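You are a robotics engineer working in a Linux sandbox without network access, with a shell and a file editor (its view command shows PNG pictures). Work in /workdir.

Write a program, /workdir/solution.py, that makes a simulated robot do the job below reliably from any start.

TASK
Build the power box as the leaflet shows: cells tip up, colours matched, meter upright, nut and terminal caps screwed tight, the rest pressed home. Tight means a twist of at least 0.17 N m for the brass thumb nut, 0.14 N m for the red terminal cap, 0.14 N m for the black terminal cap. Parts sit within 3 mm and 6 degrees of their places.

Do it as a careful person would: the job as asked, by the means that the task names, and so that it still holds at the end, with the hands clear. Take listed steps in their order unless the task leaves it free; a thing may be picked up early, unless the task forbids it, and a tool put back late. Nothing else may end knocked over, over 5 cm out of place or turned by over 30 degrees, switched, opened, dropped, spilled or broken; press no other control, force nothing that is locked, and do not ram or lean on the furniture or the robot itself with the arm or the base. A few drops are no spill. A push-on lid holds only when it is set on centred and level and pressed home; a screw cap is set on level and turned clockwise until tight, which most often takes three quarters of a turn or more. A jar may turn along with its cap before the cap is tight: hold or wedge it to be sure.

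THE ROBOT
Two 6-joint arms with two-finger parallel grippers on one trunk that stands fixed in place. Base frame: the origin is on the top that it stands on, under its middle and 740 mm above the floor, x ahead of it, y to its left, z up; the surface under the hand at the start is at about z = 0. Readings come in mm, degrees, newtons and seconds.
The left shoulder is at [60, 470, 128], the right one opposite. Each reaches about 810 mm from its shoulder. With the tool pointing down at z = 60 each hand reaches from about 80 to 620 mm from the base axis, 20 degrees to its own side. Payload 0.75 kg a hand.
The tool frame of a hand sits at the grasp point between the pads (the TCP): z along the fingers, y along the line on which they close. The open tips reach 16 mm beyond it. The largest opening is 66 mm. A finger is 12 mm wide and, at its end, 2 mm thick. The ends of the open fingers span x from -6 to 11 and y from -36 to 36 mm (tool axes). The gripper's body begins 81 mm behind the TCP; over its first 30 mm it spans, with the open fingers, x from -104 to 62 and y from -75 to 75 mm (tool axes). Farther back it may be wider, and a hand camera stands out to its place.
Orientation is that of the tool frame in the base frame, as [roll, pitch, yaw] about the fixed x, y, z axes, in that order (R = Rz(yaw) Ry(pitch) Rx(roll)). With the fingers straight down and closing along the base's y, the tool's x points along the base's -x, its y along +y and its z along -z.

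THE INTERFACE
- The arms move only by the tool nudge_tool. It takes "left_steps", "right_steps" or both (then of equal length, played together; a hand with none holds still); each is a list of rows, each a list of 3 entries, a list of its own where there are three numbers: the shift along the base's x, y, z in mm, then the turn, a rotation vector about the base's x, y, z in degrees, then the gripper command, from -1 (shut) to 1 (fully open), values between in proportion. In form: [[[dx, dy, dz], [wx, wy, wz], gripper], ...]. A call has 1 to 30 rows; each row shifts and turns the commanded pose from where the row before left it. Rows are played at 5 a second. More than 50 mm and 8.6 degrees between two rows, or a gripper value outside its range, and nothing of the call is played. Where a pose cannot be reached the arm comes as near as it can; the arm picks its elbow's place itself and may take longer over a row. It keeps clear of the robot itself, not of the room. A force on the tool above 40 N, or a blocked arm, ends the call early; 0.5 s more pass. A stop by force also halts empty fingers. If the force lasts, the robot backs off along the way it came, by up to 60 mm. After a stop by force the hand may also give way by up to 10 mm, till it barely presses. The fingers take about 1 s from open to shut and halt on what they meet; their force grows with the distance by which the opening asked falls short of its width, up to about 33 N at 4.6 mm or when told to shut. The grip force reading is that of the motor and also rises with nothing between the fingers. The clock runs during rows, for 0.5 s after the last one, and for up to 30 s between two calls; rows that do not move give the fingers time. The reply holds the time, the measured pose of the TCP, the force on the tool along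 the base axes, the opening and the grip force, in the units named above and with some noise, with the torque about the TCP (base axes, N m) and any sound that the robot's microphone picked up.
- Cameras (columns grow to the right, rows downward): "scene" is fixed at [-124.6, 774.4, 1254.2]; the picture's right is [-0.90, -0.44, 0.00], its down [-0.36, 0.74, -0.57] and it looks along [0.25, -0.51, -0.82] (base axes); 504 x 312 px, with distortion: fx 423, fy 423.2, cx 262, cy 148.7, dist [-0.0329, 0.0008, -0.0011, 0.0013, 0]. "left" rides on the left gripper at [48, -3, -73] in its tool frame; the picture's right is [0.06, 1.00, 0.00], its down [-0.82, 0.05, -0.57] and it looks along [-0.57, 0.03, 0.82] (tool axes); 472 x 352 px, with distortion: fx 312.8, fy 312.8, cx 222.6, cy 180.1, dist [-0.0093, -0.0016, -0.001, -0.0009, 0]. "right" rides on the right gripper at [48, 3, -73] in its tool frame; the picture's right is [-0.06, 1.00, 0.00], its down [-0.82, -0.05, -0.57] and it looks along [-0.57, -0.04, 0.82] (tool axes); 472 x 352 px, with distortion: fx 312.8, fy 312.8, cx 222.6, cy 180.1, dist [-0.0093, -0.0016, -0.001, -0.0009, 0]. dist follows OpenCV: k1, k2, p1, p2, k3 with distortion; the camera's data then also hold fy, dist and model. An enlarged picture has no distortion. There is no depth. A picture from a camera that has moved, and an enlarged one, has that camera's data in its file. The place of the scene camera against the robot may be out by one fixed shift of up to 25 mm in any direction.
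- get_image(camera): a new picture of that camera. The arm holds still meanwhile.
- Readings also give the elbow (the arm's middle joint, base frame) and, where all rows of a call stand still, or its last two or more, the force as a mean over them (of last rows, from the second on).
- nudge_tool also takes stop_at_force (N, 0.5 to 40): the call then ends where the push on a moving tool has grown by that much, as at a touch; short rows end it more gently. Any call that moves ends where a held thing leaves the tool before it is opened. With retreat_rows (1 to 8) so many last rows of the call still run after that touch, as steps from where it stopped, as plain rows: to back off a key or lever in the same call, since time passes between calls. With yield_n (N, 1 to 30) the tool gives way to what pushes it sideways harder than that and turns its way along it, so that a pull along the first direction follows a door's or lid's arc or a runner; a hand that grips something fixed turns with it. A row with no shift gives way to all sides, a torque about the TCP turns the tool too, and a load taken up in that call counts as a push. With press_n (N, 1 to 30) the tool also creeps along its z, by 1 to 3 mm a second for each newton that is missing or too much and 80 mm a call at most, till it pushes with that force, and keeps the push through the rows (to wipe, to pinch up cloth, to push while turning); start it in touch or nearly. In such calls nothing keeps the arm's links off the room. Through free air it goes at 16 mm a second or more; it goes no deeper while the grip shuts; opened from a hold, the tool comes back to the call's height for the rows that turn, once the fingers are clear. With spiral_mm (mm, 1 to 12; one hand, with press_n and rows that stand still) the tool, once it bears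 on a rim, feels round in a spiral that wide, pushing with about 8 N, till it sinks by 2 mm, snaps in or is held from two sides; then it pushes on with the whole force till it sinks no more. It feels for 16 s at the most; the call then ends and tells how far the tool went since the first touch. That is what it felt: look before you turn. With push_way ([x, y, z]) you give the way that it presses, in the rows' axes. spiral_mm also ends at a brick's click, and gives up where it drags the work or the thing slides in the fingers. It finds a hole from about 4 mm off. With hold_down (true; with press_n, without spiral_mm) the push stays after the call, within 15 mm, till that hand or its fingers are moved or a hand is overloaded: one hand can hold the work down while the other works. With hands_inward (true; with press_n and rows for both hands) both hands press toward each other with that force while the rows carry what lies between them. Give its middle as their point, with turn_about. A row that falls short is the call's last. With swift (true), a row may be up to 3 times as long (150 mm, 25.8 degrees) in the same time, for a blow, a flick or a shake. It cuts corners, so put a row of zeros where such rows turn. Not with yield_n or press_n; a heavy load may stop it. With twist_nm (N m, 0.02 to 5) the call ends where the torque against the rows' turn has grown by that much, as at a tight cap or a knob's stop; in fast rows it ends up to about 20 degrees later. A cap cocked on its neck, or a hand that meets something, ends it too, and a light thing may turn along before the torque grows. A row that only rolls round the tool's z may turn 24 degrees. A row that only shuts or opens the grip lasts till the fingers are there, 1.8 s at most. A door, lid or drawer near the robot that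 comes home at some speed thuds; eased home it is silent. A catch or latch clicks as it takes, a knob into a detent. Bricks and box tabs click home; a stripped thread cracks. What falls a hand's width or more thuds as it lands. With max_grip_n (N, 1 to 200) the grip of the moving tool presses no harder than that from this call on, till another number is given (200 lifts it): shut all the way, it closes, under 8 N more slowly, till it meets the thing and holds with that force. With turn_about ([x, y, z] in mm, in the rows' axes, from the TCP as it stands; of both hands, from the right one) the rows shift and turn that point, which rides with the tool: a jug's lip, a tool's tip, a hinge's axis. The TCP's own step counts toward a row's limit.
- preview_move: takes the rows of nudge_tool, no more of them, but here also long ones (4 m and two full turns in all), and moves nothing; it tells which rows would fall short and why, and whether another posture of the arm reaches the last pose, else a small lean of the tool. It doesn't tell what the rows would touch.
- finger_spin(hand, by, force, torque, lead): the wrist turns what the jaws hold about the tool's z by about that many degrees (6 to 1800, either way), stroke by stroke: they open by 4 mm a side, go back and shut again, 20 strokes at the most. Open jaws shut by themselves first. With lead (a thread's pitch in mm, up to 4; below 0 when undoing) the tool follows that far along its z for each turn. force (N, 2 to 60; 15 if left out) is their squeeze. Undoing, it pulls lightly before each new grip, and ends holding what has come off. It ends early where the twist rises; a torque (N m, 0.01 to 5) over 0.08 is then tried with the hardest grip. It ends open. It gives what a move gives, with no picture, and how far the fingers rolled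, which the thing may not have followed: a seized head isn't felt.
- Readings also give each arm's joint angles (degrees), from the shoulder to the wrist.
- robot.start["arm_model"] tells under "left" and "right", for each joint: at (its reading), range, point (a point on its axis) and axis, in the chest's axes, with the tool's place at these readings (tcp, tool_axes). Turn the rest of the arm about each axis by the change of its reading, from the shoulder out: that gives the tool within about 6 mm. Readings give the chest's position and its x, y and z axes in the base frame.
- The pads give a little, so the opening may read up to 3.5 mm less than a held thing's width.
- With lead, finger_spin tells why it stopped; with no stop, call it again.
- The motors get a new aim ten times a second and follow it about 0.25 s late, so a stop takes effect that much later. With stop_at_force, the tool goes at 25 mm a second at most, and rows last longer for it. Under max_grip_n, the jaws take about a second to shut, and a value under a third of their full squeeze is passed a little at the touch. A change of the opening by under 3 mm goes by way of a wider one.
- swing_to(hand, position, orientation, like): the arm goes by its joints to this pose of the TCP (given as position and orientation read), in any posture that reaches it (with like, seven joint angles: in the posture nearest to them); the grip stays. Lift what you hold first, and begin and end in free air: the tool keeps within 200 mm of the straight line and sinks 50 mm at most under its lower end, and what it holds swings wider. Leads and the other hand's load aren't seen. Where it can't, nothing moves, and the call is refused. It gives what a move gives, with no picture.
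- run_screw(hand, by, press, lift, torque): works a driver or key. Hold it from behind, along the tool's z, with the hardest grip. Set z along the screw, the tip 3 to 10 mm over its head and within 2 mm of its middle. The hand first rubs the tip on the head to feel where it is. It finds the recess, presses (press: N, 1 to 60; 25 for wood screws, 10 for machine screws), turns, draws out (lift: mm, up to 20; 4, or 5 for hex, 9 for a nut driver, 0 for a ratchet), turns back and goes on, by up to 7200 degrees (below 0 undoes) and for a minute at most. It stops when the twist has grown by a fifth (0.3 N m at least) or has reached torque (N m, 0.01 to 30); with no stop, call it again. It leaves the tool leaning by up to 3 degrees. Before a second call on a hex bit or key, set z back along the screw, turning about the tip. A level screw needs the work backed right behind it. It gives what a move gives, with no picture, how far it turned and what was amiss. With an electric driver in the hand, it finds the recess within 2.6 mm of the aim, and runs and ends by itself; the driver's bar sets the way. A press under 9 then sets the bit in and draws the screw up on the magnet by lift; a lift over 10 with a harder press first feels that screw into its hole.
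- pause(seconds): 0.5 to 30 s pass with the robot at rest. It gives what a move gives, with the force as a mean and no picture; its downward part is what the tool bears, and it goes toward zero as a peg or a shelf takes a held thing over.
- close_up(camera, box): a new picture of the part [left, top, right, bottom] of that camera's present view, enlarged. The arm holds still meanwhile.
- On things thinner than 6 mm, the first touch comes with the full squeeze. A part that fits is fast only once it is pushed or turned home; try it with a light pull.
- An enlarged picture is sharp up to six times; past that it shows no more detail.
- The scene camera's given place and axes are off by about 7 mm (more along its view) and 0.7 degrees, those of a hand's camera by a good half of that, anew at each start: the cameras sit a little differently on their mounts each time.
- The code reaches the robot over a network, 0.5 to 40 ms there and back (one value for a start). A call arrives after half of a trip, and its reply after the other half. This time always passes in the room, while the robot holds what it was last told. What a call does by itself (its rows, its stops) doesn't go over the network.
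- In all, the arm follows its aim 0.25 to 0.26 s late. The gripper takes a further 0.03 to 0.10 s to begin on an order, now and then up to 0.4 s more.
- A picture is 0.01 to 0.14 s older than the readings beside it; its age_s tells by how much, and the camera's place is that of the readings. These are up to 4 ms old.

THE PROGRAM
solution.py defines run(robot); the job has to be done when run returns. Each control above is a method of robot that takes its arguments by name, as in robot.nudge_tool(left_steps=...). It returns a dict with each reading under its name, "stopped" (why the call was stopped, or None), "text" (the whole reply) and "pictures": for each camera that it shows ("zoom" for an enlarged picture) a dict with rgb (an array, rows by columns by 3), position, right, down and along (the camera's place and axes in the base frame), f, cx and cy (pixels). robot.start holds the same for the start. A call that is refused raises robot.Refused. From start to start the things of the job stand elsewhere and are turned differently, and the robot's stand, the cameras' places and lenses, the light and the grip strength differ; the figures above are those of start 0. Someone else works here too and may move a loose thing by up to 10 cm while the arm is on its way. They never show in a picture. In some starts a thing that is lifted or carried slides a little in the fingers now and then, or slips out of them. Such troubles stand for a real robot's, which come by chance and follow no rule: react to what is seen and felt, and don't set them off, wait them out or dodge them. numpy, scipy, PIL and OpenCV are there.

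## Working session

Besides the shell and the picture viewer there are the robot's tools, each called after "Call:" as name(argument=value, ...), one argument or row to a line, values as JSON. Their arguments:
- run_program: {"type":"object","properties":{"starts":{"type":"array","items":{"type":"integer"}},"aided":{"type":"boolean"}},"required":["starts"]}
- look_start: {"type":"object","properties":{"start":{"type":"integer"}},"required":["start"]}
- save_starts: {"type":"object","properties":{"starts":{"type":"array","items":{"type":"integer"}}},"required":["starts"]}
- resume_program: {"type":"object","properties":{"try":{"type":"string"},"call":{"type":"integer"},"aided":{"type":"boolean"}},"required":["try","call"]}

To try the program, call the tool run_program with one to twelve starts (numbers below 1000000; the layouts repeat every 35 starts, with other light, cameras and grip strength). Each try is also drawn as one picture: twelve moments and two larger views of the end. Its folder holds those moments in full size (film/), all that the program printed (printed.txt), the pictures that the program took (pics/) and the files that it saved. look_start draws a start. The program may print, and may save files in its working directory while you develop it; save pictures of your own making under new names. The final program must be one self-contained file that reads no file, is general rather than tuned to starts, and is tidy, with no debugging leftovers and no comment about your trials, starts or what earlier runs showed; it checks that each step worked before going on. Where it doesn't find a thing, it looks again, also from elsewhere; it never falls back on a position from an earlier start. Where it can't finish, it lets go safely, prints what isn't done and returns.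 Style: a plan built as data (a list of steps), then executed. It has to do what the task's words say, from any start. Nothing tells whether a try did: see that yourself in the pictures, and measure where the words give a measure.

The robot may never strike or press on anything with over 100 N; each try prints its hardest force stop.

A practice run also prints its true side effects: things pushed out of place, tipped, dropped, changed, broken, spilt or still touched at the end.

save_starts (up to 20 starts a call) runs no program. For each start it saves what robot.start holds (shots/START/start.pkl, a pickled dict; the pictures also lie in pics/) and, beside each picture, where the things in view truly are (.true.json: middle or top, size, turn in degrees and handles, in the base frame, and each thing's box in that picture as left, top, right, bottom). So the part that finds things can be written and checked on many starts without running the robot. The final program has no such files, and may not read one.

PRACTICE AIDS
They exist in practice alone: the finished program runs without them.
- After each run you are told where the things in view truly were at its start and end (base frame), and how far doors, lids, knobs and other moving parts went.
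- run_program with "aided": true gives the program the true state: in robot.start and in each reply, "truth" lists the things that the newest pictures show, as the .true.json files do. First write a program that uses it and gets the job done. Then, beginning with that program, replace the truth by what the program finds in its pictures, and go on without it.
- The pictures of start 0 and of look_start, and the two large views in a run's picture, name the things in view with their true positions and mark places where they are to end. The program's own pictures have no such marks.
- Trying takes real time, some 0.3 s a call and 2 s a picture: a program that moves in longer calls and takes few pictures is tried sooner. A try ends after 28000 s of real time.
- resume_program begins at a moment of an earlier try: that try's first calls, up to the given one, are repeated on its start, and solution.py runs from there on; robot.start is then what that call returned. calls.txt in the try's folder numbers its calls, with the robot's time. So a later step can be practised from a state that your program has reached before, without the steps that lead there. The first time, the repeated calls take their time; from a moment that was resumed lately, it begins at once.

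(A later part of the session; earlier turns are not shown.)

```bash
cd /workdir && Q=1 W=210 X='travel|route' ./rng 039_269 690 910
```

```text
692 over [1.3 0.2 21.9 | 0.1 -0.4 0.2] [0. 0.] 10.8
692 TRUTH charger [ 0.31 -0. 22. ] yaw 86.0 tilt 1 [42.0, 98.0] carrier [339.0, 34.0, 53.0] -95.0
693 sink 14.91 left 2.53 bearing 2.65
694 sink 2.53 left 0.64 bearing 4.52
694 SUNK charger 0 4.4 [0.2 -0.6 7.6 | -0.0 0.7 0.3] drift [ 0.21 -0.65]
695 pushed 4.0 [0.9 -2.5 2.5 | 0.4 0.6 -0.2] 5.93
696 pushed 4.0 [0.9 -2.7 2.4 | 0.5 0.5 -0.1] 3.77
697 pushed 7.5 [0.7 -3.0 1.7 | 0.9 0.8 -0.2] 8.85
699 gauge view 289 0.83 [-0.5 0.08 -0.29 0.31 -5. -0. ]
700 sight view 290 0.45 174 [-0.48 0.26 0.11 0.25 -0.14 -0.17] [336.6 35.9 -0.2 | 0.0 0.0 -94.9]
700 entered [0.2 1.2 4.2 | 6.0 0.4 -0.2] []
700 TRUTH charger [-0.52 -2.08 4. ] yaw 85.0 tilt 6 [21.0, 83.0] carrier [339.0, 34.0, 53.0] -95.0
701 sink -12.78 left -5.81 bearing -15.4
702 sink -5.81 left -3.38 bearing -12.65
703 sink -3.38 left -0.46 bearing -10.74
704 gauge view 291 0.84 [-0. 0. -0. 0.44 -0.17 -0.38]
705 sight view 292 0.48 210 [-0.29 0.36 -0.02 -0.11 0.05 -0.18] [336.6 36.2 -0.4 | 0.0 -0.1 -95.1]
713 over [0.9 1.1 16.1 | 1.4 -2.0 -1.3] [-0.07 0.72] 10.8
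713 TRUTH charger [-0.69 -0.09 17. ] yaw 84.0 tilt 2 [36.0, 93.0] carrier [339.0, 35.0, 53.0] -95.0
714 sink 9.12 left 2.09 bearing 2.56
715 sink 2.09 left 0.97 bearing 2.97
715 SUNK charger 1 4.11 [1.0 0.7 7.9 | 1.2 -1.5 -1.6] drift [ 1.02 -0.07]
716 pushed 4.0 [1.1 -0.5 4.6 | 0.5 -0.1 -0.5] 5.55
717 pushed 4.0 [1.5 -1.2 3.3 | 0.4 -0.0 -0.5] 8.59
718 pushed 4.0 [1.6 -1.6 3.0 | 0.4 0.2 -0.5] 8.6
719 pushed 7.5 [1.5 -3.4 0.4 | 0.2 0.4 -0.6] 12.97
720 pushed 7.5 [1.3 -3.4 0.3 | 0.2 0.6 -0.6] 12.55
722 gauge view 293 0.77 [-0.33 -0. -0.25 -0.19 -6.67 0.37]
723 sight view 294 0.44 182 [ 0.08 0.14 -0.27 0.11 0.08 0.06] [336.5 36.4 -0.5 | -0.1 0.0 -95.0]
723 entered [0.5 1.7 3.7 | 6.9 1.1 -0.8] []
723 TRUTH charger [ 0.57 -2.99 4. ] yaw 85.0 tilt 6 [21.0, 83.0] carrier [339.0, 35.0, 53.0] -95.0
724 sink -13.35 left -13.27 bearing -21.63
725 sink -13.27 left -13.06 bearing -24.06
726 sink -13.06 left -13.01 bearing -22.97
726 STUCK
730 sight view 295 0.45 237 [-1.16 0.11 0.41 -0.02 -0.13 -0.23] [335.7 36.5 -0.1 | 0.0 0.0 -95.3]
731 INSPECT charger view 296 0.52 211 [-0.3 2.5 2.9 | 5.7 0.5 0.0]
731 TRUTH charger [ 0.61 -1.58 4. ] yaw 85.0 tilt 5 [21.0, 82.0] carrier [338.0, 35.0, 53.0] -96.0
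736 sink 13.25 left 7.1 bearing 4.79
739 PRESSED charger [9.33 6.12 1.67] []
742 sight view 297 0.45 80 [-0.05 -0.19 -0.11 0.08 0.06 -0.12] [335.8 36.3 -0.1 | -0.0 0.1 -95.4]
743 INSPECT charger view 298 0.66 112 [2.3 -2.5 5.5 | -5.3 -5.8 -0.0]
743 TRUTH charger [-1.9 3.18 3. ] yaw 84.0 tilt 5 [21.0, 82.0] carrier [338.0, 35.0, 53.0] -96.0
748 sink 10.48 left 5.45 bearing 3.74
751 PRESSED charger [-7.15 -3.49 1.54] []
754 sight view 299 0.51 208 [-0.22 0.15 0.12 -0.21 -0.17 0.09] [335.6 36.4 -0.3 | 0.2 -0.1 -95.3]
755 INSPECT charger view 300 0.38 110 [-0.1 1.1 5.1 | 2.0 0.5 0.9]
755 TRUTH charger [ 0.5 -0.59 3. ] yaw 85.0 tilt 5 [21.0, 81.0] carrier [338.0, 35.0, 53.0] -96.0
761 locate charger view 301 0.5 0.46 known 1.0 best charger 0.56 [-2.08 0.15 3.36 -0.01 -5.05 0.42] [328.5 -43.1 23.3 | 5.2 0.3 -94.9]
761 CHECKED [-0.2 0.3 3.5 | 5.0 0.4 0.4]
761 TROUBLE the charger does not sit in its place 
764 locate charger view 304 0.52 0.22 known 1.0 best charger 0.58 [ 1.08 -0.38 -0.84 -1.17 0.68 -0.33] [329.2 -44.0 22.5 | 4.6 -0.9 -95.2]
769 between view 305 0.57 0.4 [0.12 0.08 0.34 0.6 0.05 0.19]
770 gripped 15.6 of 16
771 gauge view 306 0.89 [-0.42 -0.17 0.25 -1.31 0. 0.37]
772 sight view 307 0.54 277 [ 0.52 0.26 -0.39 0.21 0.05 -0.26] [336.4 36.7 -0.4 | 0.1 0.1 -95.6]
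780 over [-0.2 0.1 3.8 | 1.1 1.4 -0.1] [0. 0.] 10.8
780 TRUTH charger [0.4 0.41 3. ] yaw 84.0 tilt 2 [22.0, 80.0] carrier [338.0, 35.0, 53.0] -96.0
781 sink 5.23 left 5.23 bearing 4.09
782 SUNK charger 0 8.27 [-0.4 -0.0 3.7 | 1.1 1.4 -0.1] drift [-0.35 0.1 ]
783 pushed 4.0 [-0.1 -2.8 2.0 | 0.1 0.2 0.2] 6.87
784 pushed 4.0 [-0.1 -2.8 2.0 | 0.1 0.2 0.2] 4.44
785 pushed 7.5 [-0.2 -2.9 1.9 | 0.1 0.2 0.2] 12.99
787 gauge view 308 0.67 [-0.17 0.04 -0. 1.19 -4.33 -0.5 ]
788 sight view 309 0.54 315 [-0.19 0. -0.08 0.09 -0.09 0.02] [336.2 36.7 -0.3 | 0.2 0.2 -95.5]
788 entered [0.6 0.5 3.1 | 4.3 -1.0 0.1] []
788 TRUTH charger [-0.39 -1.69 3. ] yaw 84.0 tilt 5 [21.0, 81.0] carrier [338.0, 35.0, 53.0] -96.0
791 sight view 310 0.57 365 [ 0.52 0.03 -0.25 -0.05 0.05 0.13] [336.5 36.8 -0.6 | 0.1 0.2 -95.4]
792 INSPECT charger view 311 0.41 260 [0.1 2.7 1.6 | 5.8 -0.3 0.0]
792 TRUTH charger [-0.49 -0.69 3. ] yaw 84.0 tilt 5 [21.0, 81.0] carrier [338.0, 35.0, 53.0] -96.0
796 sink 13.81 left 5.0 bearing 4.47
799 PRESSED charger [ 5.68 -0.48 2.12] []
802 sight view 312 0.68 195 [-0.18 0.35 0.52 0.05 -0.03 0.01] [336.4 37.1 -0.0 | 0.2 0.2 -95.4]
803 INSPECT charger view 313 0.57 184 [0.5 -2.6 4.4 | -5.9 -0.8 -1.1]
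803 TRUTH charger [0.19 2.4 2. ] yaw 83.0 tilt 3 [21.0, 80.0] carrier [338.0, 35.0, 53.0] -96.0
808 sink 10.2 left 3.9 bearing 4.71
811 PRESSED charger [-5.61 2.22 1.7 ] []
814 sight view 314 0.55 378 [ 0. -0.12 -0.21 -0.12 0.01 -0.02] [336.4 37.0 -0.4 | 0.2 0.1 -95.4]
815 INSPECT charger view 315 0.3 142 [1.2 -2.6 1.5 | -5.6 -2.4 -0.5]
815 TRUTH charger [-0.49 -0.69 2. ] yaw 84.0 tilt 3 [21.0, 80.0] carrier [338.0, 35.0, 53.0] -96.0
821 locate charger view 316 0.54 0.35 known 1.0 best charger 0.6 [-1.52 1.15 2.36 -0.55 -2.16 0.31] [328.3 -41.8 21.8 | 2.4 -0.3 -95.1]
821 CHECKED [-0.8 -0.6 2.4 | 2.2 -0.4 0.3]
821 TROUBLE the charger does not sit in its place 
823 locate charger view 319 0.53 0.23 known 1.0 best charger 0.59 [ 0.02 -0.44 0.46 -0.69 0.12 -1.4 ] [328.3 -42.6 22.3 | 2.3 -1.0 -96.5]
831 between view 320 0.59 0.48 [ 0.51 -0.46 -0.03 0.14 -0.34 0.09]
832 gripped 15.1 of 16
833 gauge view 321 0.9 [ 0.83 0.04 0.67 -0.19 0.5 -0.5 ]
834 sight view 322 0.49 267 [-0.16 -0.22 -0.05 0.08 0.05 -0.12] [336.4 36.8 -0.4 | 0.1 0.2 -95.5]
842 over [-0.2 -0.5 3.1 | 2.0 -1.5 -0.2] [0. 0.] 10.8
842 TRUTH charger [-0.6 0.3 2. ] yaw 84.0 tilt 3 [21.0, 79.0] carrier [338.0, 35.0, 53.0] -96.0
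843 sink 5.04 left 4.94 bearing 8.48
844 SUNK charger 0 8.99 [-0.3 -0.6 3.0 | 2.0 -1.6 -0.3] drift [-0.29 -0.49]
845 pushed 4.0 [-0.6 -1.8 1.9 | 0.1 -0.4 -0.1] 6.01
846 pushed 4.0 [-0.5 -1.7 1.9 | 0.1 -0.3 -0.2] 5.22
847 pushed 7.5 [-0.3 -1.9 1.7 | -0.0 -0.3 -0.3] 12.98
849 gauge view 323 0.83 [-0.25 -0.04 0.13 0.13 -2.33 0.62]
850 sight view 324 0.53 281 [-0.1 0.01 -0.02 0.04 -0.03 0.01] [336.3 36.8 -0.3 | 0.1 0.2 -95.5]
850 entered [-0.2 -0.0 2.4 | 2.0 -0.1 -0.9] []
850 TRUTH charger [-0.49 -0.69 2. ] yaw 83.0 tilt 3 [21.0, 79.0] carrier [338.0, 35.0, 53.0] -96.0
853 sight view 325 0.55 283 [ 0.33 0.44 0.24 -0.03 0.13 0.16] [336.3 37.2 -0.1 | 0.0 0.2 -95.4]
854 INSPECT charger view 326 0.42 295 [0.4 1.3 1.0 | 3.0 -0.5 -1.1]
854 TRUTH charger [-0.49 -0.69 2. ] yaw 83.0 tilt 3 [21.0, 79.0] carrier [338.0, 35.0, 53.0] -96.0
858 sink 14.16 left 5.25 bearing 4.32
859 > r{2} [358.06 -46.01 92.89] F [ 2.3 0.7 10.9] M [-0.33, 0.11, 0.03] w 0.0 16.0 heard: snap
859 PRESSED charger [ 5.85 -1.35 1.97] ['snap']
862 sight view 327 0.62 160 [ 0. 0.03 -0.12 0.14 0.16 0.01] [336.3 37.3 -0.1 | -0.2 0.3 -95.4]
863 INSPECT charger view 328 0.52 399 [1.0 -1.5 2.6 | -3.1 -0.2 -0.8]
863 TRUTH charger [0.29 1.4 2. ] yaw 84.0 tilt 2 [21.0, 79.0] carrier [338.0, 35.0, 53.0] -96.0
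863 ===== 14 hood
865 sight view 329 0.69 133 [-0.82 -1.14 0.17 0.1 0.11 0.05] [335.4 36.2 0.1 | -0.3 0.4 -95.3]
868 locate hood view 330 0.74 0.73 known 0.69 best hood 0.8 [ 0.85 -0.23 -0.35 0.11 -0.15 -0.03] [499.4 -308.2 -1.2 | 0.1 0.1 -18.9]
875 between view 331 0.73 0.58 [-0.13 0.08 -0.26 0.06 -0.01 -0.02]
876 gripped 11.7 of 12
880 sight view 332 0.0 0 [ 0. 0. -0.08 -0.4 -0.24 -0. ] [335.5 36.1 0.0 | 0.0 0.0 -95.3]
882 sight view 333 0.0 0 [ 0. 0. -0.08 -0.4 -0.24 -0. ] [335.5 36.1 0.0 | 0.0 0.0 -95.3]
883 gauge view 334 0.51 [-0.17 0.13 6.21 0.06 1.33 -0. ]
886 gauge view 335 0.69 [ 0.17 0. -0.04 0.06 -0.17 -0. ]
887 sight view 336 0.0 0 [ 0. 0. -0.08 -0.4 -0.24 -0. ] [335.5 36.1 0.0 | 0.0 0.0 -95.3]
889 over [0.4 -0.6 7.3 | -0.4 -0.2 -0.3] [0. 0.] 6.8
889 TRUTH hood [ 0. -0. 8.] yaw -96.0 tilt 1 [19.0, 157.0] carrier [338.0, 35.0, 53.0] -96.0
890 sink 4.63 left -2.27 bearing -0.35
890 SUNK hood 0 7.63 [1.8 -0.9 0.4 | -0.4 -0.8 -0.4] drift [ 1.77 -0.87]
891 > r{2} [327.73 36.56 152.92] F [-0.7 -7.1 -0.6] M [0.34, -0.26, 0.26] w 11.7 21.6 heard: snap
891 pushed 4.0 [1.0 -0.9 -0.9 | -0.2 -0.7 -0.4] -1.32
893 gauge view 337 0.76 [ 0.08 -0.13 -0.08 0.25 0.33 -0.13]
894 sight view 338 0.0 0 [ 0. 0. -0.08 -0.4 -0.24 -0. ] [335.5 36.1 0.0 | 0.0 0.0 -95.3]
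894 entered [-0.5 0.4 -1.0 | 0.3 -0.3 -0.2] ['snap']
894 TRUTH hood [ 0. -0. 0.] yaw -96.0 tilt 0 [12.0, 148.0] carrier [338.0, 35.0, 53.0] -96.0
901 sink 12.25 left 3.05 bearing 4.39
904 PRESSED hood [-0.09 -0.71 0.85] []
906 ===== 15 knob
908 locate knob view 339 0.8 1.0 known 0.86 best knob 0.86 [-0.53 -2.18 -0.38 -0.62 -0.56 -7.98] [113.4 23.4 -0.4 | -0.4 -0.3 -7.9]
```

```bash
cd /workdir && Q=1 W=190 X='travel|route|twist|sight|sink|gauge|locate|between' ./rng 039_269 910 1370; cat ends; ./ends 039_start269
```

```text
915 gripped 21.1 of 22
925 over [0.4 0.2 25.3 | 0.7 0.9 -0.5] [0. 0.] 10.8
929 SUNK knob 0 1.11 [1.9 0.5 10.9 | 0.3 -0.3 -0.4] drift [0.58 0.83]
933 over [-0.3 -0.5 25.8 | 1.0 1.7 -0.3] [-0.19 -0.28] 10.8
937 SUNK knob 1 1.71 [1.8 -0.7 10.3 | 0.5 0.1 -0.5] drift [0.82 0.22]
938 pushed 4.0 [2.4 -1.1 9.7 | 0.3 0.1 -0.0] -1.48
939 pushed 7.5 [5.2 -2.9 4.6 | -0.3 -0.5 -0.1] 3.6
940 pushed 7.5 [5.0 -3.0 3.3 | -0.1 -0.1 -0.1] 5.22
941 pushed 7.5 [5.0 -3.0 3.1 | -0.1 -0.0 -0.1] 5.62
942 pushed 11.0 [5.1 -3.3 2.1 | -0.1 -0.1 -0.1] 9.34
943 pushed 11.0 [6.4 -4.2 0.2 | -0.2 -0.4 -0.3] 4.3
944 pushed 11.0 [6.5 -4.2 -0.0 | -0.1 -0.3 -0.3] 4.53
945 pushed 14.5 [9.3 -5.3 -3.5 | -0.4 -0.9 -0.4] 8.82
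946 pushed 14.5 [9.5 -5.4 -3.5 | -0.4 -0.9 -0.3] 6.86
948 TROUBLE the knob has turned in the fingers 
966 put [144.7 84.1 5.3 | -1.5 -2.0 -58.3] [145.0 95.0 0.0 | 0.0 0.0 -60.0]
976 STUDY knob view 350 0.79 1.0 known 0.86 best knob 0.84 [ 0.14 14.37 0.42 -0.43 0.08 62.98] [144.9 98.4 0.4 | -0.4 -0.1 3.0]
983 gripped 20.8 of 22
994 over [-0.3 0.1 17.0 | 0.2 0.5 -0.2] [0. 0.] 10.8
996 SUNK knob 0 4.64 [-0.2 -0.5 7.4 | -0.5 1.5 -0.3] drift [-0.19 -0.45]
997 > l{2} [330.91 -0.25 138.07] F [ 11.7 -18.3 9.4] M [0.33, 0.07, -0.08] w 20.8 22.3 heard: snap
997 pushed 4.0 [0.2 -0.1 -0.4 | -0.3 0.6 -0.3] -2.7
998 > l{1} [330.44 0.89 140.04] F [-7.2 12.8 -7.7] M [-0.32, -0.23, 0.01] w 20.8 21.8 heard: pop
1000 entered [-0.0 -0.4 0.1 | -1.2 1.1 0.6] ['snap', 'pop']
1010 > r{3} [326.36 38.89 162.95] F [ 4.2 12.4 10.2] M [-0.25, 0.15, -0.14] w 0.0 15.9 heard: snap
1011 PRESSED hood [ 0.17 -0.34 0.54] ['snap']
1013 ===== 16 outlet
1021 gripped 34.3 of 36
1032 over [-0.5 0.4 22.8 | 0.3 -0.2 -0.0] [0. 0.] 12.8
1033 SUNK outlet 0 3.99 [-0.4 0.2 10.0 | -0.2 -1.2 -0.0] drift [-0.38 0.23]
1034 > r{2} [300.89 -33.79 135.31] F [ 7.1 14.1 9.9] M [-0.25, 0.12, 0.03] w 34.3 21.8 heard: snap, pop
1034 pushed 4.0 [0.2 0.0 -0.1 | 0.0 -0.7 -0.0] -0.17
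1037 entered [0.2 -0.0 0.1 | -0.2 -0.5 0.0] ['snap', 'pop']
1046 > r{3} [327.96 36.58 162.93] F [2.3 4.3 1.5] M [0.11, 0.09, 0.03] w 0.0 15.0 heard: snap
1047 PRESSED hood [ 0.03 -0.76 1.53] ['snap']
1049 ===== 17 meter
1055 gripped 34.6 of 36
1065 over [-0.2 -0.5 20.0 | -0.1 0.2 0.1] [0. 0.] 12.8
1067 SUNK meter 0 5.5 [-0.4 -0.1 8.5 | -0.7 -1.0 0.1] drift [-0.35 -0.05]
1068 > r{2} [356.95 -39.39 135.52] F [10. 13.2 11. ] M [-0.13, 0.39, 0.03] w 34.6 21.5 heard: snap
1068 pushed 4.0 [0.2 0.6 -0.7 | -0.4 -0.6 -0.2] 0.93
1071 entered [-0.5 0.7 -0.5 | -0.0 0.3 -0.9] ['snap']
1073 ===== 18 red cap
1080 gripped 23.9 of 24
1087 over [-0.1 -0.0 18.5 | -0.0 0.1 -0.5] [0. 0.] 9.0
1090 SUNK red cap 0 8.45 [1.0 -0.7 3.6 | -0.6 -1.9 -0.4] drift [-0.73 0.7 ]
1091 > r{2} [311.27 107.1 143.34] F [-0.1 0. 6.6] M [0.06, 0.0, -0.01] w 23.9 22.0 heard: pop
1091 pushed 4.0 [1.0 -0.8 3.3 | -0.6 -2.0 -0.4] 3.41
1094 entered [0.5 -0.7 3.3 | -0.4 0.7 -0.8] ['pop']
1112 stroke 0 321.96 w 23.9 Mz 0.06 turned 0.89 [-2. -1.53 22.58]
1119 stroke 1 325.3 w 23.9 Mz 0.02 turned 1.8 [-0.03 -1.1 24.19]
1126 stroke 2 324.73 w 23.4 Mz 0.04 turned 2.7 [-0.86 -2.26 22.48]
1133 stroke 3 324.95 w 22.6 Mz 0.05 turned 3.6 [-0.34 -0.73 20.11]
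1143 stroke 4 152.15 w 22.6 Mz 0.25 turned 4.03 [-0.21 0.21 20.6 ]
1154 > r{6} [328.57 39.3 163.05] F [-1.6 -4.9 8. ] M [0.08, 0.05, 0.08] w 0.0 17.0 heard: snap
1154 PRESSED hood [-0.08 -0.02 0.52] ['snap']
1156 ===== 19 black cap
1163 gripped 23.9 of 24
1174 over [0.1 0.4 21.9 | -0.2 0.4 -0.0] [0. 0.] 9.0
1177 SUNK black cap 0 0.24 [-3.8 2.2 11.8 | -0.1 -0.3 -0.0] drift [-3.83 2.09]
1188 over [0.7 -0.3 24.3 | -1.1 -1.3 -0.6] [ 0.67 -0.67] 9.0
1190 SUNK black cap 1 5.78 [2.6 -0.6 6.2 | -1.8 -3.3 -0.5] drift [0.23 0.93]
1191 pushed 4.0 [3.5 -0.5 3.9 | -2.0 -3.5 -0.7] 4.8
1192 pushed 4.0 [3.5 -0.5 3.8 | -2.0 -3.5 -0.7] 5.07
1195 entered [0.7 -0.2 4.6 | -1.3 -2.4 -1.2] []
1209 stroke 0 323.19 w 22.4 Mz 0.06 turned 0.9 [-0.51 -0.65 21.65]
1220 stroke 1 325.84 w 22.6 Mz 0.07 turned 1.8 [ 0.34 -1.32 24.04]
1228 stroke 2 325.63 w 23.4 Mz 0.09 turned 2.71 [-0.07 -1.05 22.06]
1236 stroke 3 325.57 w 23.9 Mz 0.08 turned 3.61 [-0.65 -1.45 21.32]
1247 stroke 4 181.67 w 21.8 Mz 0.46 turned 4.12 [-3.34 0.89 19.69]
1260 PRESSED hood [ 0.44 -0.1 5.52] []
1271 PRESSED meter [-0.74 0.18 0.24] []
1282 PRESSED outlet [1.1 1.17 2.37] []
1296 PRESSED knob [1.61 0.68 0.97] []
1308 PRESSED hood [0.45 0.35 3.16] []
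1310 RESEAT
1320 gripped 11.7 of 12
1330 over [-2.8 4.9 -1.5 | -0.4 1.4 0.6] [0. 0.] 6.8
1330 TRUTH hood [0.05 9.06 4. ] yaw -95.0 tilt 4 [12.0, 156.0] carrier [338.0, 35.0, 53.0] -96.0
1332 SUNK hood 0 9.63 [-3.3 4.9 -1.6 | -0.4 1.5 0.9] drift [-2.72 5.19]
1333 pushed 4.0 [-3.5 5.0 -1.5 | -0.4 1.5 0.9] 8.82
1334 pushed 7.5 [-3.5 5.4 -1.6 | -0.2 1.5 1.0] 12.08
1335 pushed 11.0 [-3.7 5.2 -1.7 | -0.3 1.6 1.2] 16.5
1336 pushed 14.5 [-4.5 4.3 -5.1 | -0.5 1.8 1.7] 17.61
1339 entered [-6.1 -0.2 -2.3 | -2.9 2.2 -0.6] []
1339 TRUTH hood [0.16 8.06 4. ] yaw -95.0 tilt 4 [12.0, 156.0] carrier [338.0, 35.0, 53.0] -96.0
1342 STUCK
1355 PRESSED hood [-2.01 -1.09 5.39] []
1367 PRESSED hood [ 0.46 4.18 -3.1 ] []
1370 END ['snap', 'snap', 'snap', 'snap', 'snap', 'snap', 'snap', 'snap', 'pop', 'snap', 'snap', 'pop', 'snap', 'snap', 'pop', 'snap', 'pop'] 1
1370 USAGE 365 MB 158.72
#!/bin/bash
for d in runs/$1*; do echo -n "${d#*start}:"; grep -h ' END ' $d/log.txt | ./py -c "
import sys
l=sys.stdin.read()
print(l.count('snap')-l.count('pop'),end=' ')"; done; echo
269:9 
```

```bash
cd /workdir && W=170 X='travel|route|gauge|locate|between' ./rng 039_269 1195 1262
```

```text
1195 sight view 408 0.67 49 [-0.66 -2.09 -0.59 -0.08 -0.1 -0.34] [335.2 36.3 11.9 | 0.0 0.0 -95.1]
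1195 entered [0.7 -0.2 4.6 | -1.3 -2.4 -1.2] []
1196 > r{1} [364.83 97.04 142.04] F [ 1.5 4. -0.2] M [0.17, -0.22, 0.08] w 29.1 0.0 
1197 > r{5} [347.42 82.36 176.24] F [10.1 22.4 1.7] M [0.28, -0.11, 0.12] w 29.1 0.1 
1198 > r{18} [ 377.66 -418.41 275.16] F [12.1 0.1 4. ] M [-0.16, -0.3, -0.05] w 29.1 0.0 
1199 > l{27} [374.16 102.41 179. ] F [-3.9 4.9 -1.6] M [0.07, 0.12, -0.06] w 31.7 0.1 
1200 sight view 409 0.66 119 [ 0.62 1.79 -0.2 0.2 -0.25 0.27] [336.6 38.3 11.3 | 0.2 0.2 -94.8]
1201 > l{2} [371.63 105.66 167.25] F [ 14.1 -15.2 3.8] M [0.33, 0.13, -0.01] w 31.7 0.0 
1202 sight view 410 0.74 87 [-0.18 0.28 -0.3 -0.33 0.25 0.09] [336.1 37.9 11.6 | 0.0 -0.1 -94.8]
1203 > l{1} [371.59 106.7 161.22] F [ 13.9 -16.4 3. ] M [0.31, 0.12, -0.01] w 31.7 0.0 
1204 > l{3} [372.04 106.36 146.56] F [ 3.3 -4.2 4.2] M [0.17, 0.29, 0.0] w 31.7 0.0 
1205 sight view 411 0.61 234 [ 0.04 -0.41 -0.64 0.49 0.22 -0.12] [335.6 38.5 10.5 | -0.2 0.3 -94.9]
1208 > l{1} [371.9 104.85 141.14] F [ 2.5 -2.8 4. ] M [-0.1, -0.18, -0.04] w 23.4 21.8 
1209 > l{15, 'twist_nm': 0.06} [371.27 105.41 139.44] F [-8. 8.4 -3.8] M [-0.3, -0.17, 0.06] w 22.4 22.4 heard: pop
1209 stroke 0 323.19 w 22.4 Mz 0.06 turned 0.9 [-0.51 -0.65 21.65]
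1210 > l{1} [371.49 105.59 139.39] F [-1.5 1.3 1.4] M [0.12, 0.24, 0.0] w 32.2 0.1 
1211 > l{15} [370.22 107.01 136.38] F [-8.3 8.5 -4.5] M [-0.21, -0.25, 0.03] w 32.2 0.0 
1212 sight view 412 0.61 213 [-0.14 0.67 0.11 0.03 0.09 0.27] [335.6 39.0 10.6 | -0.3 0.4 -94.6]
1218 > l{1} [371.02 105.56 142.49] F [-8.2 8.8 -2.2] M [-0.3, -0.23, 0.02] w 23.4 21.8 
1219 > l{1} [371.03 105.55 142.41] F [ 5.5 -5.2 2.3] M [0.1, 0.3, 0.0] w 23.4 22.1 
1220 > l{15, 'twist_nm': 0.06} [370.44 105.26 141.94] F [-2.5 3. -0.1] M [-0.47, -0.22, 0.07] w 22.6 22.2 
1220 stroke 1 325.84 w 22.6 Mz 0.07 turned 1.8 [ 0.34 -1.32 24.04]
1221 > l{1} [370.65 105.56 141.96] F [ 0.4 -0.5 0.3] M [-0.17, -0.05, 0.06] w 31.7 0.1 
1222 > l{15} [369.17 106.68 140.03] F [-1.1 1.8 -2.5] M [0.05, -0.11, 0.01] w 31.7 0.1 
1223 sight view 413 0.65 209 [ 0.05 -0.24 1.16 -0.01 -0.05 -0.04] [335.7 38.8 11.8 | -0.3 0.4 -94.6]
1227 > l{1} [371.46 105.11 142.99] F [-10. 11.5 0.7] M [-0.31, -0.12, 0.04] w 23.9 21.8 
1228 > l{15, 'twist_nm': 0.06} [370.76 105.43 141.12] F [-5.5 6.3 -0.3] M [-0.42, -0.27, 0.09] w 23.4 22.1 
1228 stroke 2 325.63 w 23.4 Mz 0.09 turned 2.71 [-0.07 -1.05 22.06]
1229 > l{1} [370.87 105.52 141.14] F [-1.7 1.3 -1.5] M [-0.23, -0.11, 0.09] w 32.5 0.0 
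1230 > l{15} [371.96 105.71 143.49] F [-6.7 6.5 -1.7] M [0.06, -0.11, -0.01] w 32.5 0.1 
1231 sight view 414 0.64 224 [-0.44 -0. -0.14 -0.04 0.05 -0.22] [334.9 38.8 11.7 | -0.3 0.3 -94.9]
1235 > l{1} [370.55 105.86 140.76] F [ 6.1 -6.6 4.4] M [0.36, 0.2, -0.07] w 23.9 21.8 
1236 > l{15, 'twist_nm': 0.06} [369.99 106.06 140.25] F [-4.9 5.1 -0.3] M [-0.2, -0.18, 0.08] w 23.9 22.1 
1236 stroke 3 325.57 w 23.9 Mz 0.08 turned 3.61 [-0.65 -1.45 21.32]
1237 > l{1} [369.49 105.67 140.12] F [ 2.5 -3.9 2.2] M [0.13, 0.0, 0.0] w 32.0 0.1 
1238 > l{15} [369.37 106.38 139.84] F [-5.9 6.6 -2.1] M [-0.29, -0.13, 0.03] w 32.0 0.0 
1239 sight view 415 0.59 208 [ 0.39 -0.19 0.4 0.04 -0.05 0.07] [335.5 38.7 12.0 | -0.3 0.4 -94.8]
1242 > l{1} [371.37 106.22 139.02] F [ 9. -10. 5.9] M [0.12, 0.38, 0.02] w 23.9 22.2 
1243 > l{15, 'twist_nm': 0.06} [370.19 104.78 138.85] F [-2.4 4.1 0.1] M [0.18, 0.34, -0.06] w 23.1 21.8 STOP stopped in row 9 (left hand): the torque grew by the amount 
1244 > l{1} [371.31 104.69 139. ] F [ 3.2 -4.3 2.4] M [0.19, 0.08, 0.28] w 23.1 22.3 
1244 twist -5.38 0.28 0.43
1245 > l{1} [371.7 105.14 139.03] F [ 3.4 -3.7 1.5] M [-0.09, 0.03, 0.06] w 23.1 21.8 
1245 twist 3.78 0.06 0.22
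1246 > l{1} [371.27 106.81 139.13] F [-6.9 7.5 0.4] M [-0.35, -0.21, 0.12] w 22.4 21.9 
1246 twist 11.8 0.12 0.22
1247 > l{1} [372.91 108.35 139.03] F [-10.3 11.8 0.2] M [-0.11, -0.29, 0.46] w 21.8 22.1 
1247 twist 18.6 0.46 0.44
1247 stroke 4 181.67 w 21.8 Mz 0.46 turned 4.12 [-3.34 0.89 19.69]
1248 > l{1} [373.74 108.89 139. ] F [-2.6 2.3 -4.5] M [0.28, -0.19, -0.01] w 21.8 21.7 
1249 > l{1} [374.42 108.09 141.34] F [-5.9 4.7 -8.5] M [-0.15, -0.32, 0.02] w 32.0 0.4 
1250 > l{4} [378.82 107.07 185.59] F [-0.8 -0.2 -6.9] M [-0.3, -0.21, 0.04] w 32.0 0.0 
1251 > l{9} [375.52 421.94 285.45] F [10.6 0.2 6.2] M [0.14, 0.18, -0.05] w 32.0 0.0 
1252 > r{15} [303.37 39.88 187.84] F [ -5.7 -23.9 -7.1] M [0.29, 0.04, 0.16] w 40.0 0.1 
1253 sight view 416 0.0 0 [ 0. 0. -0.03 -0.38 -0.24 -0. ] [335.5 38.7 0.0 | 0.0 0.0 -94.8]
1254 > r{3} [328.29 36.5 180.35] F [ -6.5 -20.8 -4.6] M [-0.28, -0.04, -0.2] w 40.0 0.1 
1255 > r{1} [328.69 37.4 179.95] F [ -6.7 -20. -4.7] M [-0.14, -0.07, -0.09] w 0.0 16.8 
1256 > r{2} [328.47 38.09 172.03] F [ 9.3 28.6 4.7] M [-0.21, 0.25, -0.12] w 0.0 17.2 
1257 sink 12.0 left 7.5 bearing 5.48
1258 > r{2} [328.56 38.49 167.54] F [-1.2 -5.5 10.4] M [0.3, -0.04, 0.26] w 0.0 17.7 
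1259 > r{2} [328.46 38.49 167.44] F [ 1.7 5.9 18.8] M [0.16, -0.05, 0.08] w 0.0 17.1 
1260 > r{2} [328.36 38.59 167.34] F [ -3.5 -13. 19.4] M [0.31, -0.02, 0.19] w 0.0 17.5 
1260 PRESSED hood [ 0.44 -0.1 5.52] []
1261 > r{1} [328.36 38.9 173.04] F [ -6.1 -18.6 -6.4] M [0.17, -0.14, 0.13] w 0.0 17.7 
1262 > r{4} [310.11 40.86 205.28] F [ -6.2 -23.1 -7.2] M [0.25, -0.04, 0.13] w 0.0 16.8 
```

```bash
cd /workdir && cat src/e_arm.py
```

```text
# ---------------------------------------------------------------- one arm with its gripper and camera

ROW_SHIFT, ROW_TURN = 46.0, 8.2
PARKED = np.array([0.0, -12, 95, -15, 90, 90])           # the left arm out of the way, its camera facing the work
LAG = np.array([0.14, 0.22, 0.37, 0.17, 0.17, 0.17])     # a moving joint without load stops this short of its aim
STICK = np.array([0.18, 0.15, 0.2, 0.22, 0.3, 0.27])     # a joint at rest needs its aim this much farther away
SCATTER = np.array([0.1, 0.12, 0.14, 0.12, 0.15, 0.17])  # and lands this far from where it should
STIFFNESS = np.array([43, 200, 227, 78, 37, 10.4])       # N m for each radian that a joint is off its aim


class Failed(Exception):
    """A step did not work this time."""


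class Amiss(Failed):
    """A part has been seen to sit badly."""


class Lost(Failed):
    """A thing is no longer where it was known to be."""

    def __init__(self, thing, how):
        super().__init__(f"the {thing.kind.name} {how}")
        self.thing = thing


TROUBLES = (Failed, ArithmeticError, LookupError, ValueError, cv2.error)  # the others come of pictures that make no sense


class Arm:
    """Poses are true ones: errors holds what corrects the joint readings, the tool and the camera's mount."""

    def __init__(self, robot, hand, heard):
        self.robot, self.hand, self.side = robot, hand, 1 if hand == "left" else -1
        self.errors, self.gains, self.grip = np.zeros(18), np.ones(3), WIDEST
        self.held, self.hold, self.bite, self.heard = None, None, 0.0, heard
        self.home, self.parked, self.wall = PARKED * [self.side, 1, 1, self.side, 1, self.side], False, 100.0
        self.note(robot.start)
        self.aim, self.axis = self.q.copy(), self.order(self.q)[:3, 2]
        self.lens = View(robot.start["pictures"][hand])
        self.given_mount, self.bias = inv(fk(hand, self.q)) @ self.lens.read, np.eye(4)
        self.lens.reading, self.lens.opening = self.q, WIDEST
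        self.adopt(self.lens)

    def note(self, reply):
        reading = {key[len(self.hand) + 1:]: value for key, value in reply.items() if key.startswith(self.hand + "_")}
        self.reply, self.opening = reply, reading["opening"]
        self.force, self.torque = np.array(reading["force"]), np.array(reading["torque"])
        self.stopped = reply.get("stopped") or "out of reach" * ("hand out of reach" in reply.get("text", ""))
        R = Rotation.from_euler("xyz", reading["orientation"], degrees=True).as_matrix()
        self.q = self.refined(np.delete(reading["joint angles"], 2) * SENSE[self.hand], pose(R, reading["position"]))

    def refined(self, q, read_tool):
        """The joint angles behind a reading of the tool's pose, which is finer than their own."""
        finer = ik(self.hand, read_tool)
        return finer if np.abs(finer - q).max() < 6 else q

    def tool_at(self, q, errors=None):
        errors = self.errors if errors is None else errors
        return fk(self.hand, q + errors[:6]) @ nudge(errors[6:12])

    def mount(self, errors=None):
        return nudge((self.errors if errors is None else errors)[12:]) @ self.given_mount

    def joints_for(self, T):
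        return ik(self.hand, T @ inv(nudge(self.errors[6:12]))) - self.errors[:6]

    def outward(self, point):
        """The axis about which the tool leans away from the shoulder."""
        return np.cross(unit((point - SHOULDER[self.hand]) * [1, 1, 0]), EZ)

    def leeway(self, q):
        """Degrees that are left to the nearest end of a joint's range, or till the upper arm backs into a wall."""
        backing = self.side * UPPER_ARM * np.sin(np.radians(q[..., :2])).prod(-1)
        return np.minimum(np.minimum(q - JOINT_LOW, JOINT_HIGH - q).min(-1), (self.wall - backing - 46) / 4)

    @property
    def tool(self):
        return self.tool_at(self.q)

    @property
    def load(self):
        """Shape and pose in the tool frame of what the hand holds."""
        return self.held and (self.held.shape, self.hold)

    @property
    def command(self):
        return float(np.clip(self.grip / WIDEST * 2 - 1, -1, 1))

    def sag(self, q):
        """How far the arm's weight turns each joint from what it is told."""
        elbow, wrist, tool = links(self.hand, q)
        elbow, wrist, hand = (np.array([elbow, wrist, wrist + 80 * tool[:3, 2]]) - SHOULDER[self.hand]) @ rz(q[0])[:, 0]
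        return np.array([0, (4 * hand + 3 * elbow + wrist) / 2550, (hand - elbow) / 800, 0, (hand - wrist) / 800, 0])

    def lag(self, q):
        """How far short of its aim friction stops each joint; at the shoulder it grows with the load."""
        return LAG + 0.55 * self.sag(q) * np.eye(6)[1]

    def bearing(self):
        """The force with which the tool bears down, after a move downward."""
        lever = links(self.hand, self.q)[1] - SHOULDER[self.hand]
        return -(np.cross(lever, self.force) + self.torque) @ rz(self.q[0])[:, 1] / norm(lever[:2]) - 3.2

    def order(self, aim):
        """The pose to ask for so that the joints aim at these angles."""
        return fk(self.hand, aim - self.sag(aim))

    def ask(self, control, **arguments):
        """Calls the robot and notes what its microphone picked up."""
        try:
            reply = getattr(self.robot, control)(**arguments)
        except self.robot.Refused as refusal:
            raise Failed(f"the robot refused a call: {refusal}") from refusal
        for line in reply["text"].splitlines():
            self.heard += re.findall("snap|pop|thud|crack", line) if line.startswith("heard: ") else []
        return reply

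    def call(self, control, **arguments):
        self.note(self.ask(control, **arguments))
        if self.stopped:
            self.aim = self.q + self.sag(self.q) * bool(self.reply["stopped"])
            self.axis = self.order(self.aim)[:3, 2]
        TRACE(self, control, arguments)  #DBG
        if self.held and (self.opening < self.bite - 5 or "left the tool" in self.stopped):
            self.held.T = self.tool @ self.hold
            thing, self.held = self.held, None
            raise Lost(thing, "slipped out of the fingers")

    def send(self, aims=(), rest=0, **limits):
        """Plays joint aims as rows and tells whether they all ran."""
        rows, command = [], self.command
        for aim in aims:
            step, turn = gap(self.order(self.aim), self.order(aim))
            count = int(max(norm(step) / 49.5, norm(turn) / 8.5)) + 1
            rows += [[(step / count).tolist(), (turn / count).tolist(), command]] * count
            self.aim, self.axis = np.array(aim), rot(turn) @ self.axis
        rows += [[[0, 0, 0], [0, 0, 0], command]] * rest
        for first in range(0, len(rows), 30):
            self.call("nudge_tool", **{self.hand + "_steps": rows[first:first + 30]}, **limits)
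            if self.stopped:
                return False
        return True

    def anchor(self, before):
        """After a move in free air, the joints' friction tells where their aims must lie."""
        went, lag, lead = self.q - before, self.lag(self.q), self.aim - self.q
        likely = np.where(np.abs(went) > 0.2, lag * np.sign(went), np.clip(lead, -lag - STICK, lag + STICK))
        self.aim = self.q + likely + 0.65 * np.clip(lead - likely, -1.2, 1.2)
        self.axis = unit(6 * self.axis + self.order(self.aim)[:3, 2])

    def timetable(self, stations, pace=1.0):
        """One joint aim for each row on the way through the stations, easing off and in."""
        dense = np.vstack([self.q] + [np.linspace(a, b, int(np.abs(b - a).max() / 3) + 2)[1:]
                                      for a, b in zip([self.q, *stations], stations)])
        tools = [fk(self.hand, q) for q in dense]
        rows = np.cumsum([0] + [max(norm(step) / ROW_SHIFT, norm(turn) / ROW_TURN, 1e-6) / pace
                                for step, turn in map(gap, tools, tools[1:])])
        count = int(rows[-1] + 2.05) if rows[-1] > 0.4 else 1
        speeds = np.minimum.reduce([np.ones(count), 0.6 + np.arange(count), 0.35 + 0.65 * np.arange(count)[::-1]])
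        marks = np.cumsum(speeds) / speeds.sum() * rows[-1]
        return np.column_stack([np.interp(marks, rows, column) for column in dense.T])

    def follow(self, stations, pace=1.0, rest=0):
        """Goes through joint positions in free air."""
        aims = self.timetable(stations, pace)
        before = aims[-3].copy() if len(aims) > 2 else self.q
        aims += [self.lag(q) for q in aims] * np.clip(np.diff(aims, axis=0, prepend=[self.q]) / 0.15, -1, 1)
        if not self.send(aims, rest):
            raise Failed(f"the {self.hand} arm was stopped: {self.stopped}")
        self.anchor(before)

    def line(self, T, start=None):
        """Joint positions along the straight way to a tool pose."""
        start = self.tool if start is None else start
        count = int(norm(T[:3, 3] - start[:3, 3]) / 15) + 1
        return [self.joints_for(blend(start, T, (i + 1) / count)) for i in range(count)]

    def miss(self, q, T, point):
        """Shift and turn from the tool at q to the pose T, for a point of the tool; and their slopes by joint."""
        here = self.tool_at(q)
        slopes = [change_between(here, self.tool_at(q + 0.01 * way), point) * 100 for way in np.eye(6)]
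        return change_between(here, T, point), np.column_stack(slopes)

    def settle(self, T, across=0.8, up=1.5, turn=1.2, point=(0, 0, 0), sinking=False, tries=8):
        """Servos onto a pose, each time with the joints that promise most. Sinking leaves height to the shoulder."""
        allowed = np.array([across, across, up, turn, turn, turn])
        joints = (0, 2, 3, 4, 5) if sinking else range(6)
        for _ in range(tries):
            miss, slopes = self.miss(self.q, T, point)
            if sinking:
                along = slopes[:, 1] / slopes[2, 1]
                miss, slopes = miss - along * miss[2], slopes - np.outer(along * [1, 1, 0, 1, 1, 1], slopes[2])
            LOG("   settle", miss)  #DBG
            miss, slopes = miss / allowed, slopes / allowed[:, None]
            if norm(miss[:2]) < 1 and np.abs(miss).max() < 1:
                return True
            choices = []
            for some in (list(c) for count in range(1, 7) for c in itertools.combinations(joints, count)):
                step = np.zeros(6)
                step[some] = np.linalg.lstsq(slopes[:, some], miss, rcond=None)[0]
                step = np.sign(step) * np.clip(np.abs(step), STICK, 6)
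                choices.append((norm(miss - slopes @ step) ** 2 + np.sum((slopes * SCATTER)[:, some] ** 2), step))
            step, before = min(choices, key=lambda choice: choice[0])[1], self.q
            ahead = np.maximum(np.abs(step) + self.lag(before), (self.aim - before) * np.sign(step) + 0.1)
            if not self.send([before + np.sign(step) * ahead]):
                raise Failed(f"the {self.hand} arm was stopped: {self.stopped}")
            self.anchor(before)
        return False

    def strain(self, q, force, point):
        """How far the aims must lie beyond q for a point of the tool to exert a force."""
        slopes = self.miss(q, np.eye(4), point)[1][:3]
        strain = np.degrees(np.degrees(force @ slopes) / 1000 / STIFFNESS)
        return strain + np.clip(strain, -self.lag(q), self.lag(q))

    def push(self, force, point, T=None, rows=2):
        """Presses down with a point of the tool, where it is or on the way to a pose."""
        q = self.q if T is None else self.joints_for(T)
        return self.send(np.linspace(self.aim, q + self.strain(q, -EZ * force, point), rows + 1)[1:])

    def roll(self, degrees, pace=23.0, **limits):
        """Turns the last joint alone, clockwise as the hand looks, and tells whether it got all the way."""
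        count = int(abs(degrees) / pace) + 1
        self.aim = self.aim + np.eye(6)[5] * degrees
        row = [[0, 0, 0], (self.axis * degrees / count).tolist(), self.command]
        self.call("nudge_tool", **{self.hand + "_steps": [row] * count}, **limits)
        return not self.stopped

    def sink(self, distance):
        """Lowers the tool by the shoulder alone, so that no other joint breaks loose; tells whether it met nothing."""
        level, rate = self.tool[2, 3] - distance, self.miss(self.q, self.tool, np.zeros(3))[1][2, 1]
        for extra in (0, 1, 3):
            way = np.eye(6)[1] * ((self.lag(self.q)[1] - extra / rate) * np.sign(distance) - distance / rate)
            self.send(np.linspace(self.q, self.q + way, int(abs(distance) / 5) + 3)[1:])
            left = self.tool[2, 3] - level
            LOG("   sink", distance, "left", left, "bearing", self.bearing())  #DBG
            if left * np.sign(distance) < 1.2 or self.bearing() > 3.5:
                return left < 1.2
            distance = left
        return False

    def release(self, slack):
        self.held = None
        self.open(min(self.opening + 1 + slack, WIDEST))

    def open(self, width):
        self.grip = width
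        self.send(rest=1)

    def look(self, point=None, span=None):
        """A picture of the whole view, or of span mm around a point."""
        size = self.lens.size
        half, centre = size / 2, size / 2
        if point is not None:
            self.lens.camera = self.tool @ self.mount()
            half = half * np.clip(span * self.lens.scale(point) / size[1], 1 / 6, 1)
            centre = np.clip(self.lens.project(point), half, size - half)
        frame = np.round(np.concatenate([centre - half, centre + half])).astype(int).tolist()
        view = View(self.ask("close_up", camera=self.hand, box=frame)["pictures"]["zoom"])
        view.arm, view.reading, view.opening = self, self.q, self.opening
        self.q = self.adopt(view).q
        KEEP(self, view)  #DBG
        return view

    def adopt(self, view):
        """Gives one of this arm's pictures its joint angles, its true camera pose and its finger mask."""
        view.q = self.refined(view.reading, self.bias @ view.read @ inv(self.given_mount))
        view.camera, view.hidden = self.mount(), np.zeros_like(view.hidden)
        for hull in Jaws(view.opening).hulls():
            outline = cv2.convexHull(np.round(view.project(hull)).astype(np.int32))
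            cv2.fillConvexPoly(view.hidden, outline, 1)
            cv2.polylines(view.hidden, [outline], True, 1, int(5 + view.f / 150))
        view.camera = self.tool_at(view.q) @ self.mount()
        return view

    def gazes(self, point, distances, slants):
        """Joint positions, high over the table, at which the camera looks at a point; and the camera's poses."""
        mount, tools = self.mount(), []
        for turn, slant, roll in itertools.product(range(-75, 76, 25), slants, range(-90, 91, 45)):
            R = rz(heading(point - SHOULDER[self.hand]) + turn) @ ry(35 - slant) @ DOWN
            R = rot(R @ mount[:3, 2] * roll) @ R
            tools += [pose(R, point - R @ (mount[:3, 2] * distance + mount[:3, 3])) for distance in distances]
        tools = np.array(tools)
        q = self.joints_for(tools)
        x, y, z = np.moveaxis(tools[:, :3, :3] @ np.vstack([BODY_CORNERS, TIP_CORNERS]).T + tools[:, :3, 3:], 1, 0)
        free = (z > np.where(x > 430, 290, 190)) & (np.hypot(x, y) > 120) & (np.abs(y) < 540) & (x > 0) & (x < 540)
        safe = free.all(1) & (self.leeway(q) > 3) & (trunk_room(tools) > 25) & (q[:, 1] > -18) & (tools[:, 2, 2] < -0.5)
        return q[safe], tools[safe] @ mount
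```

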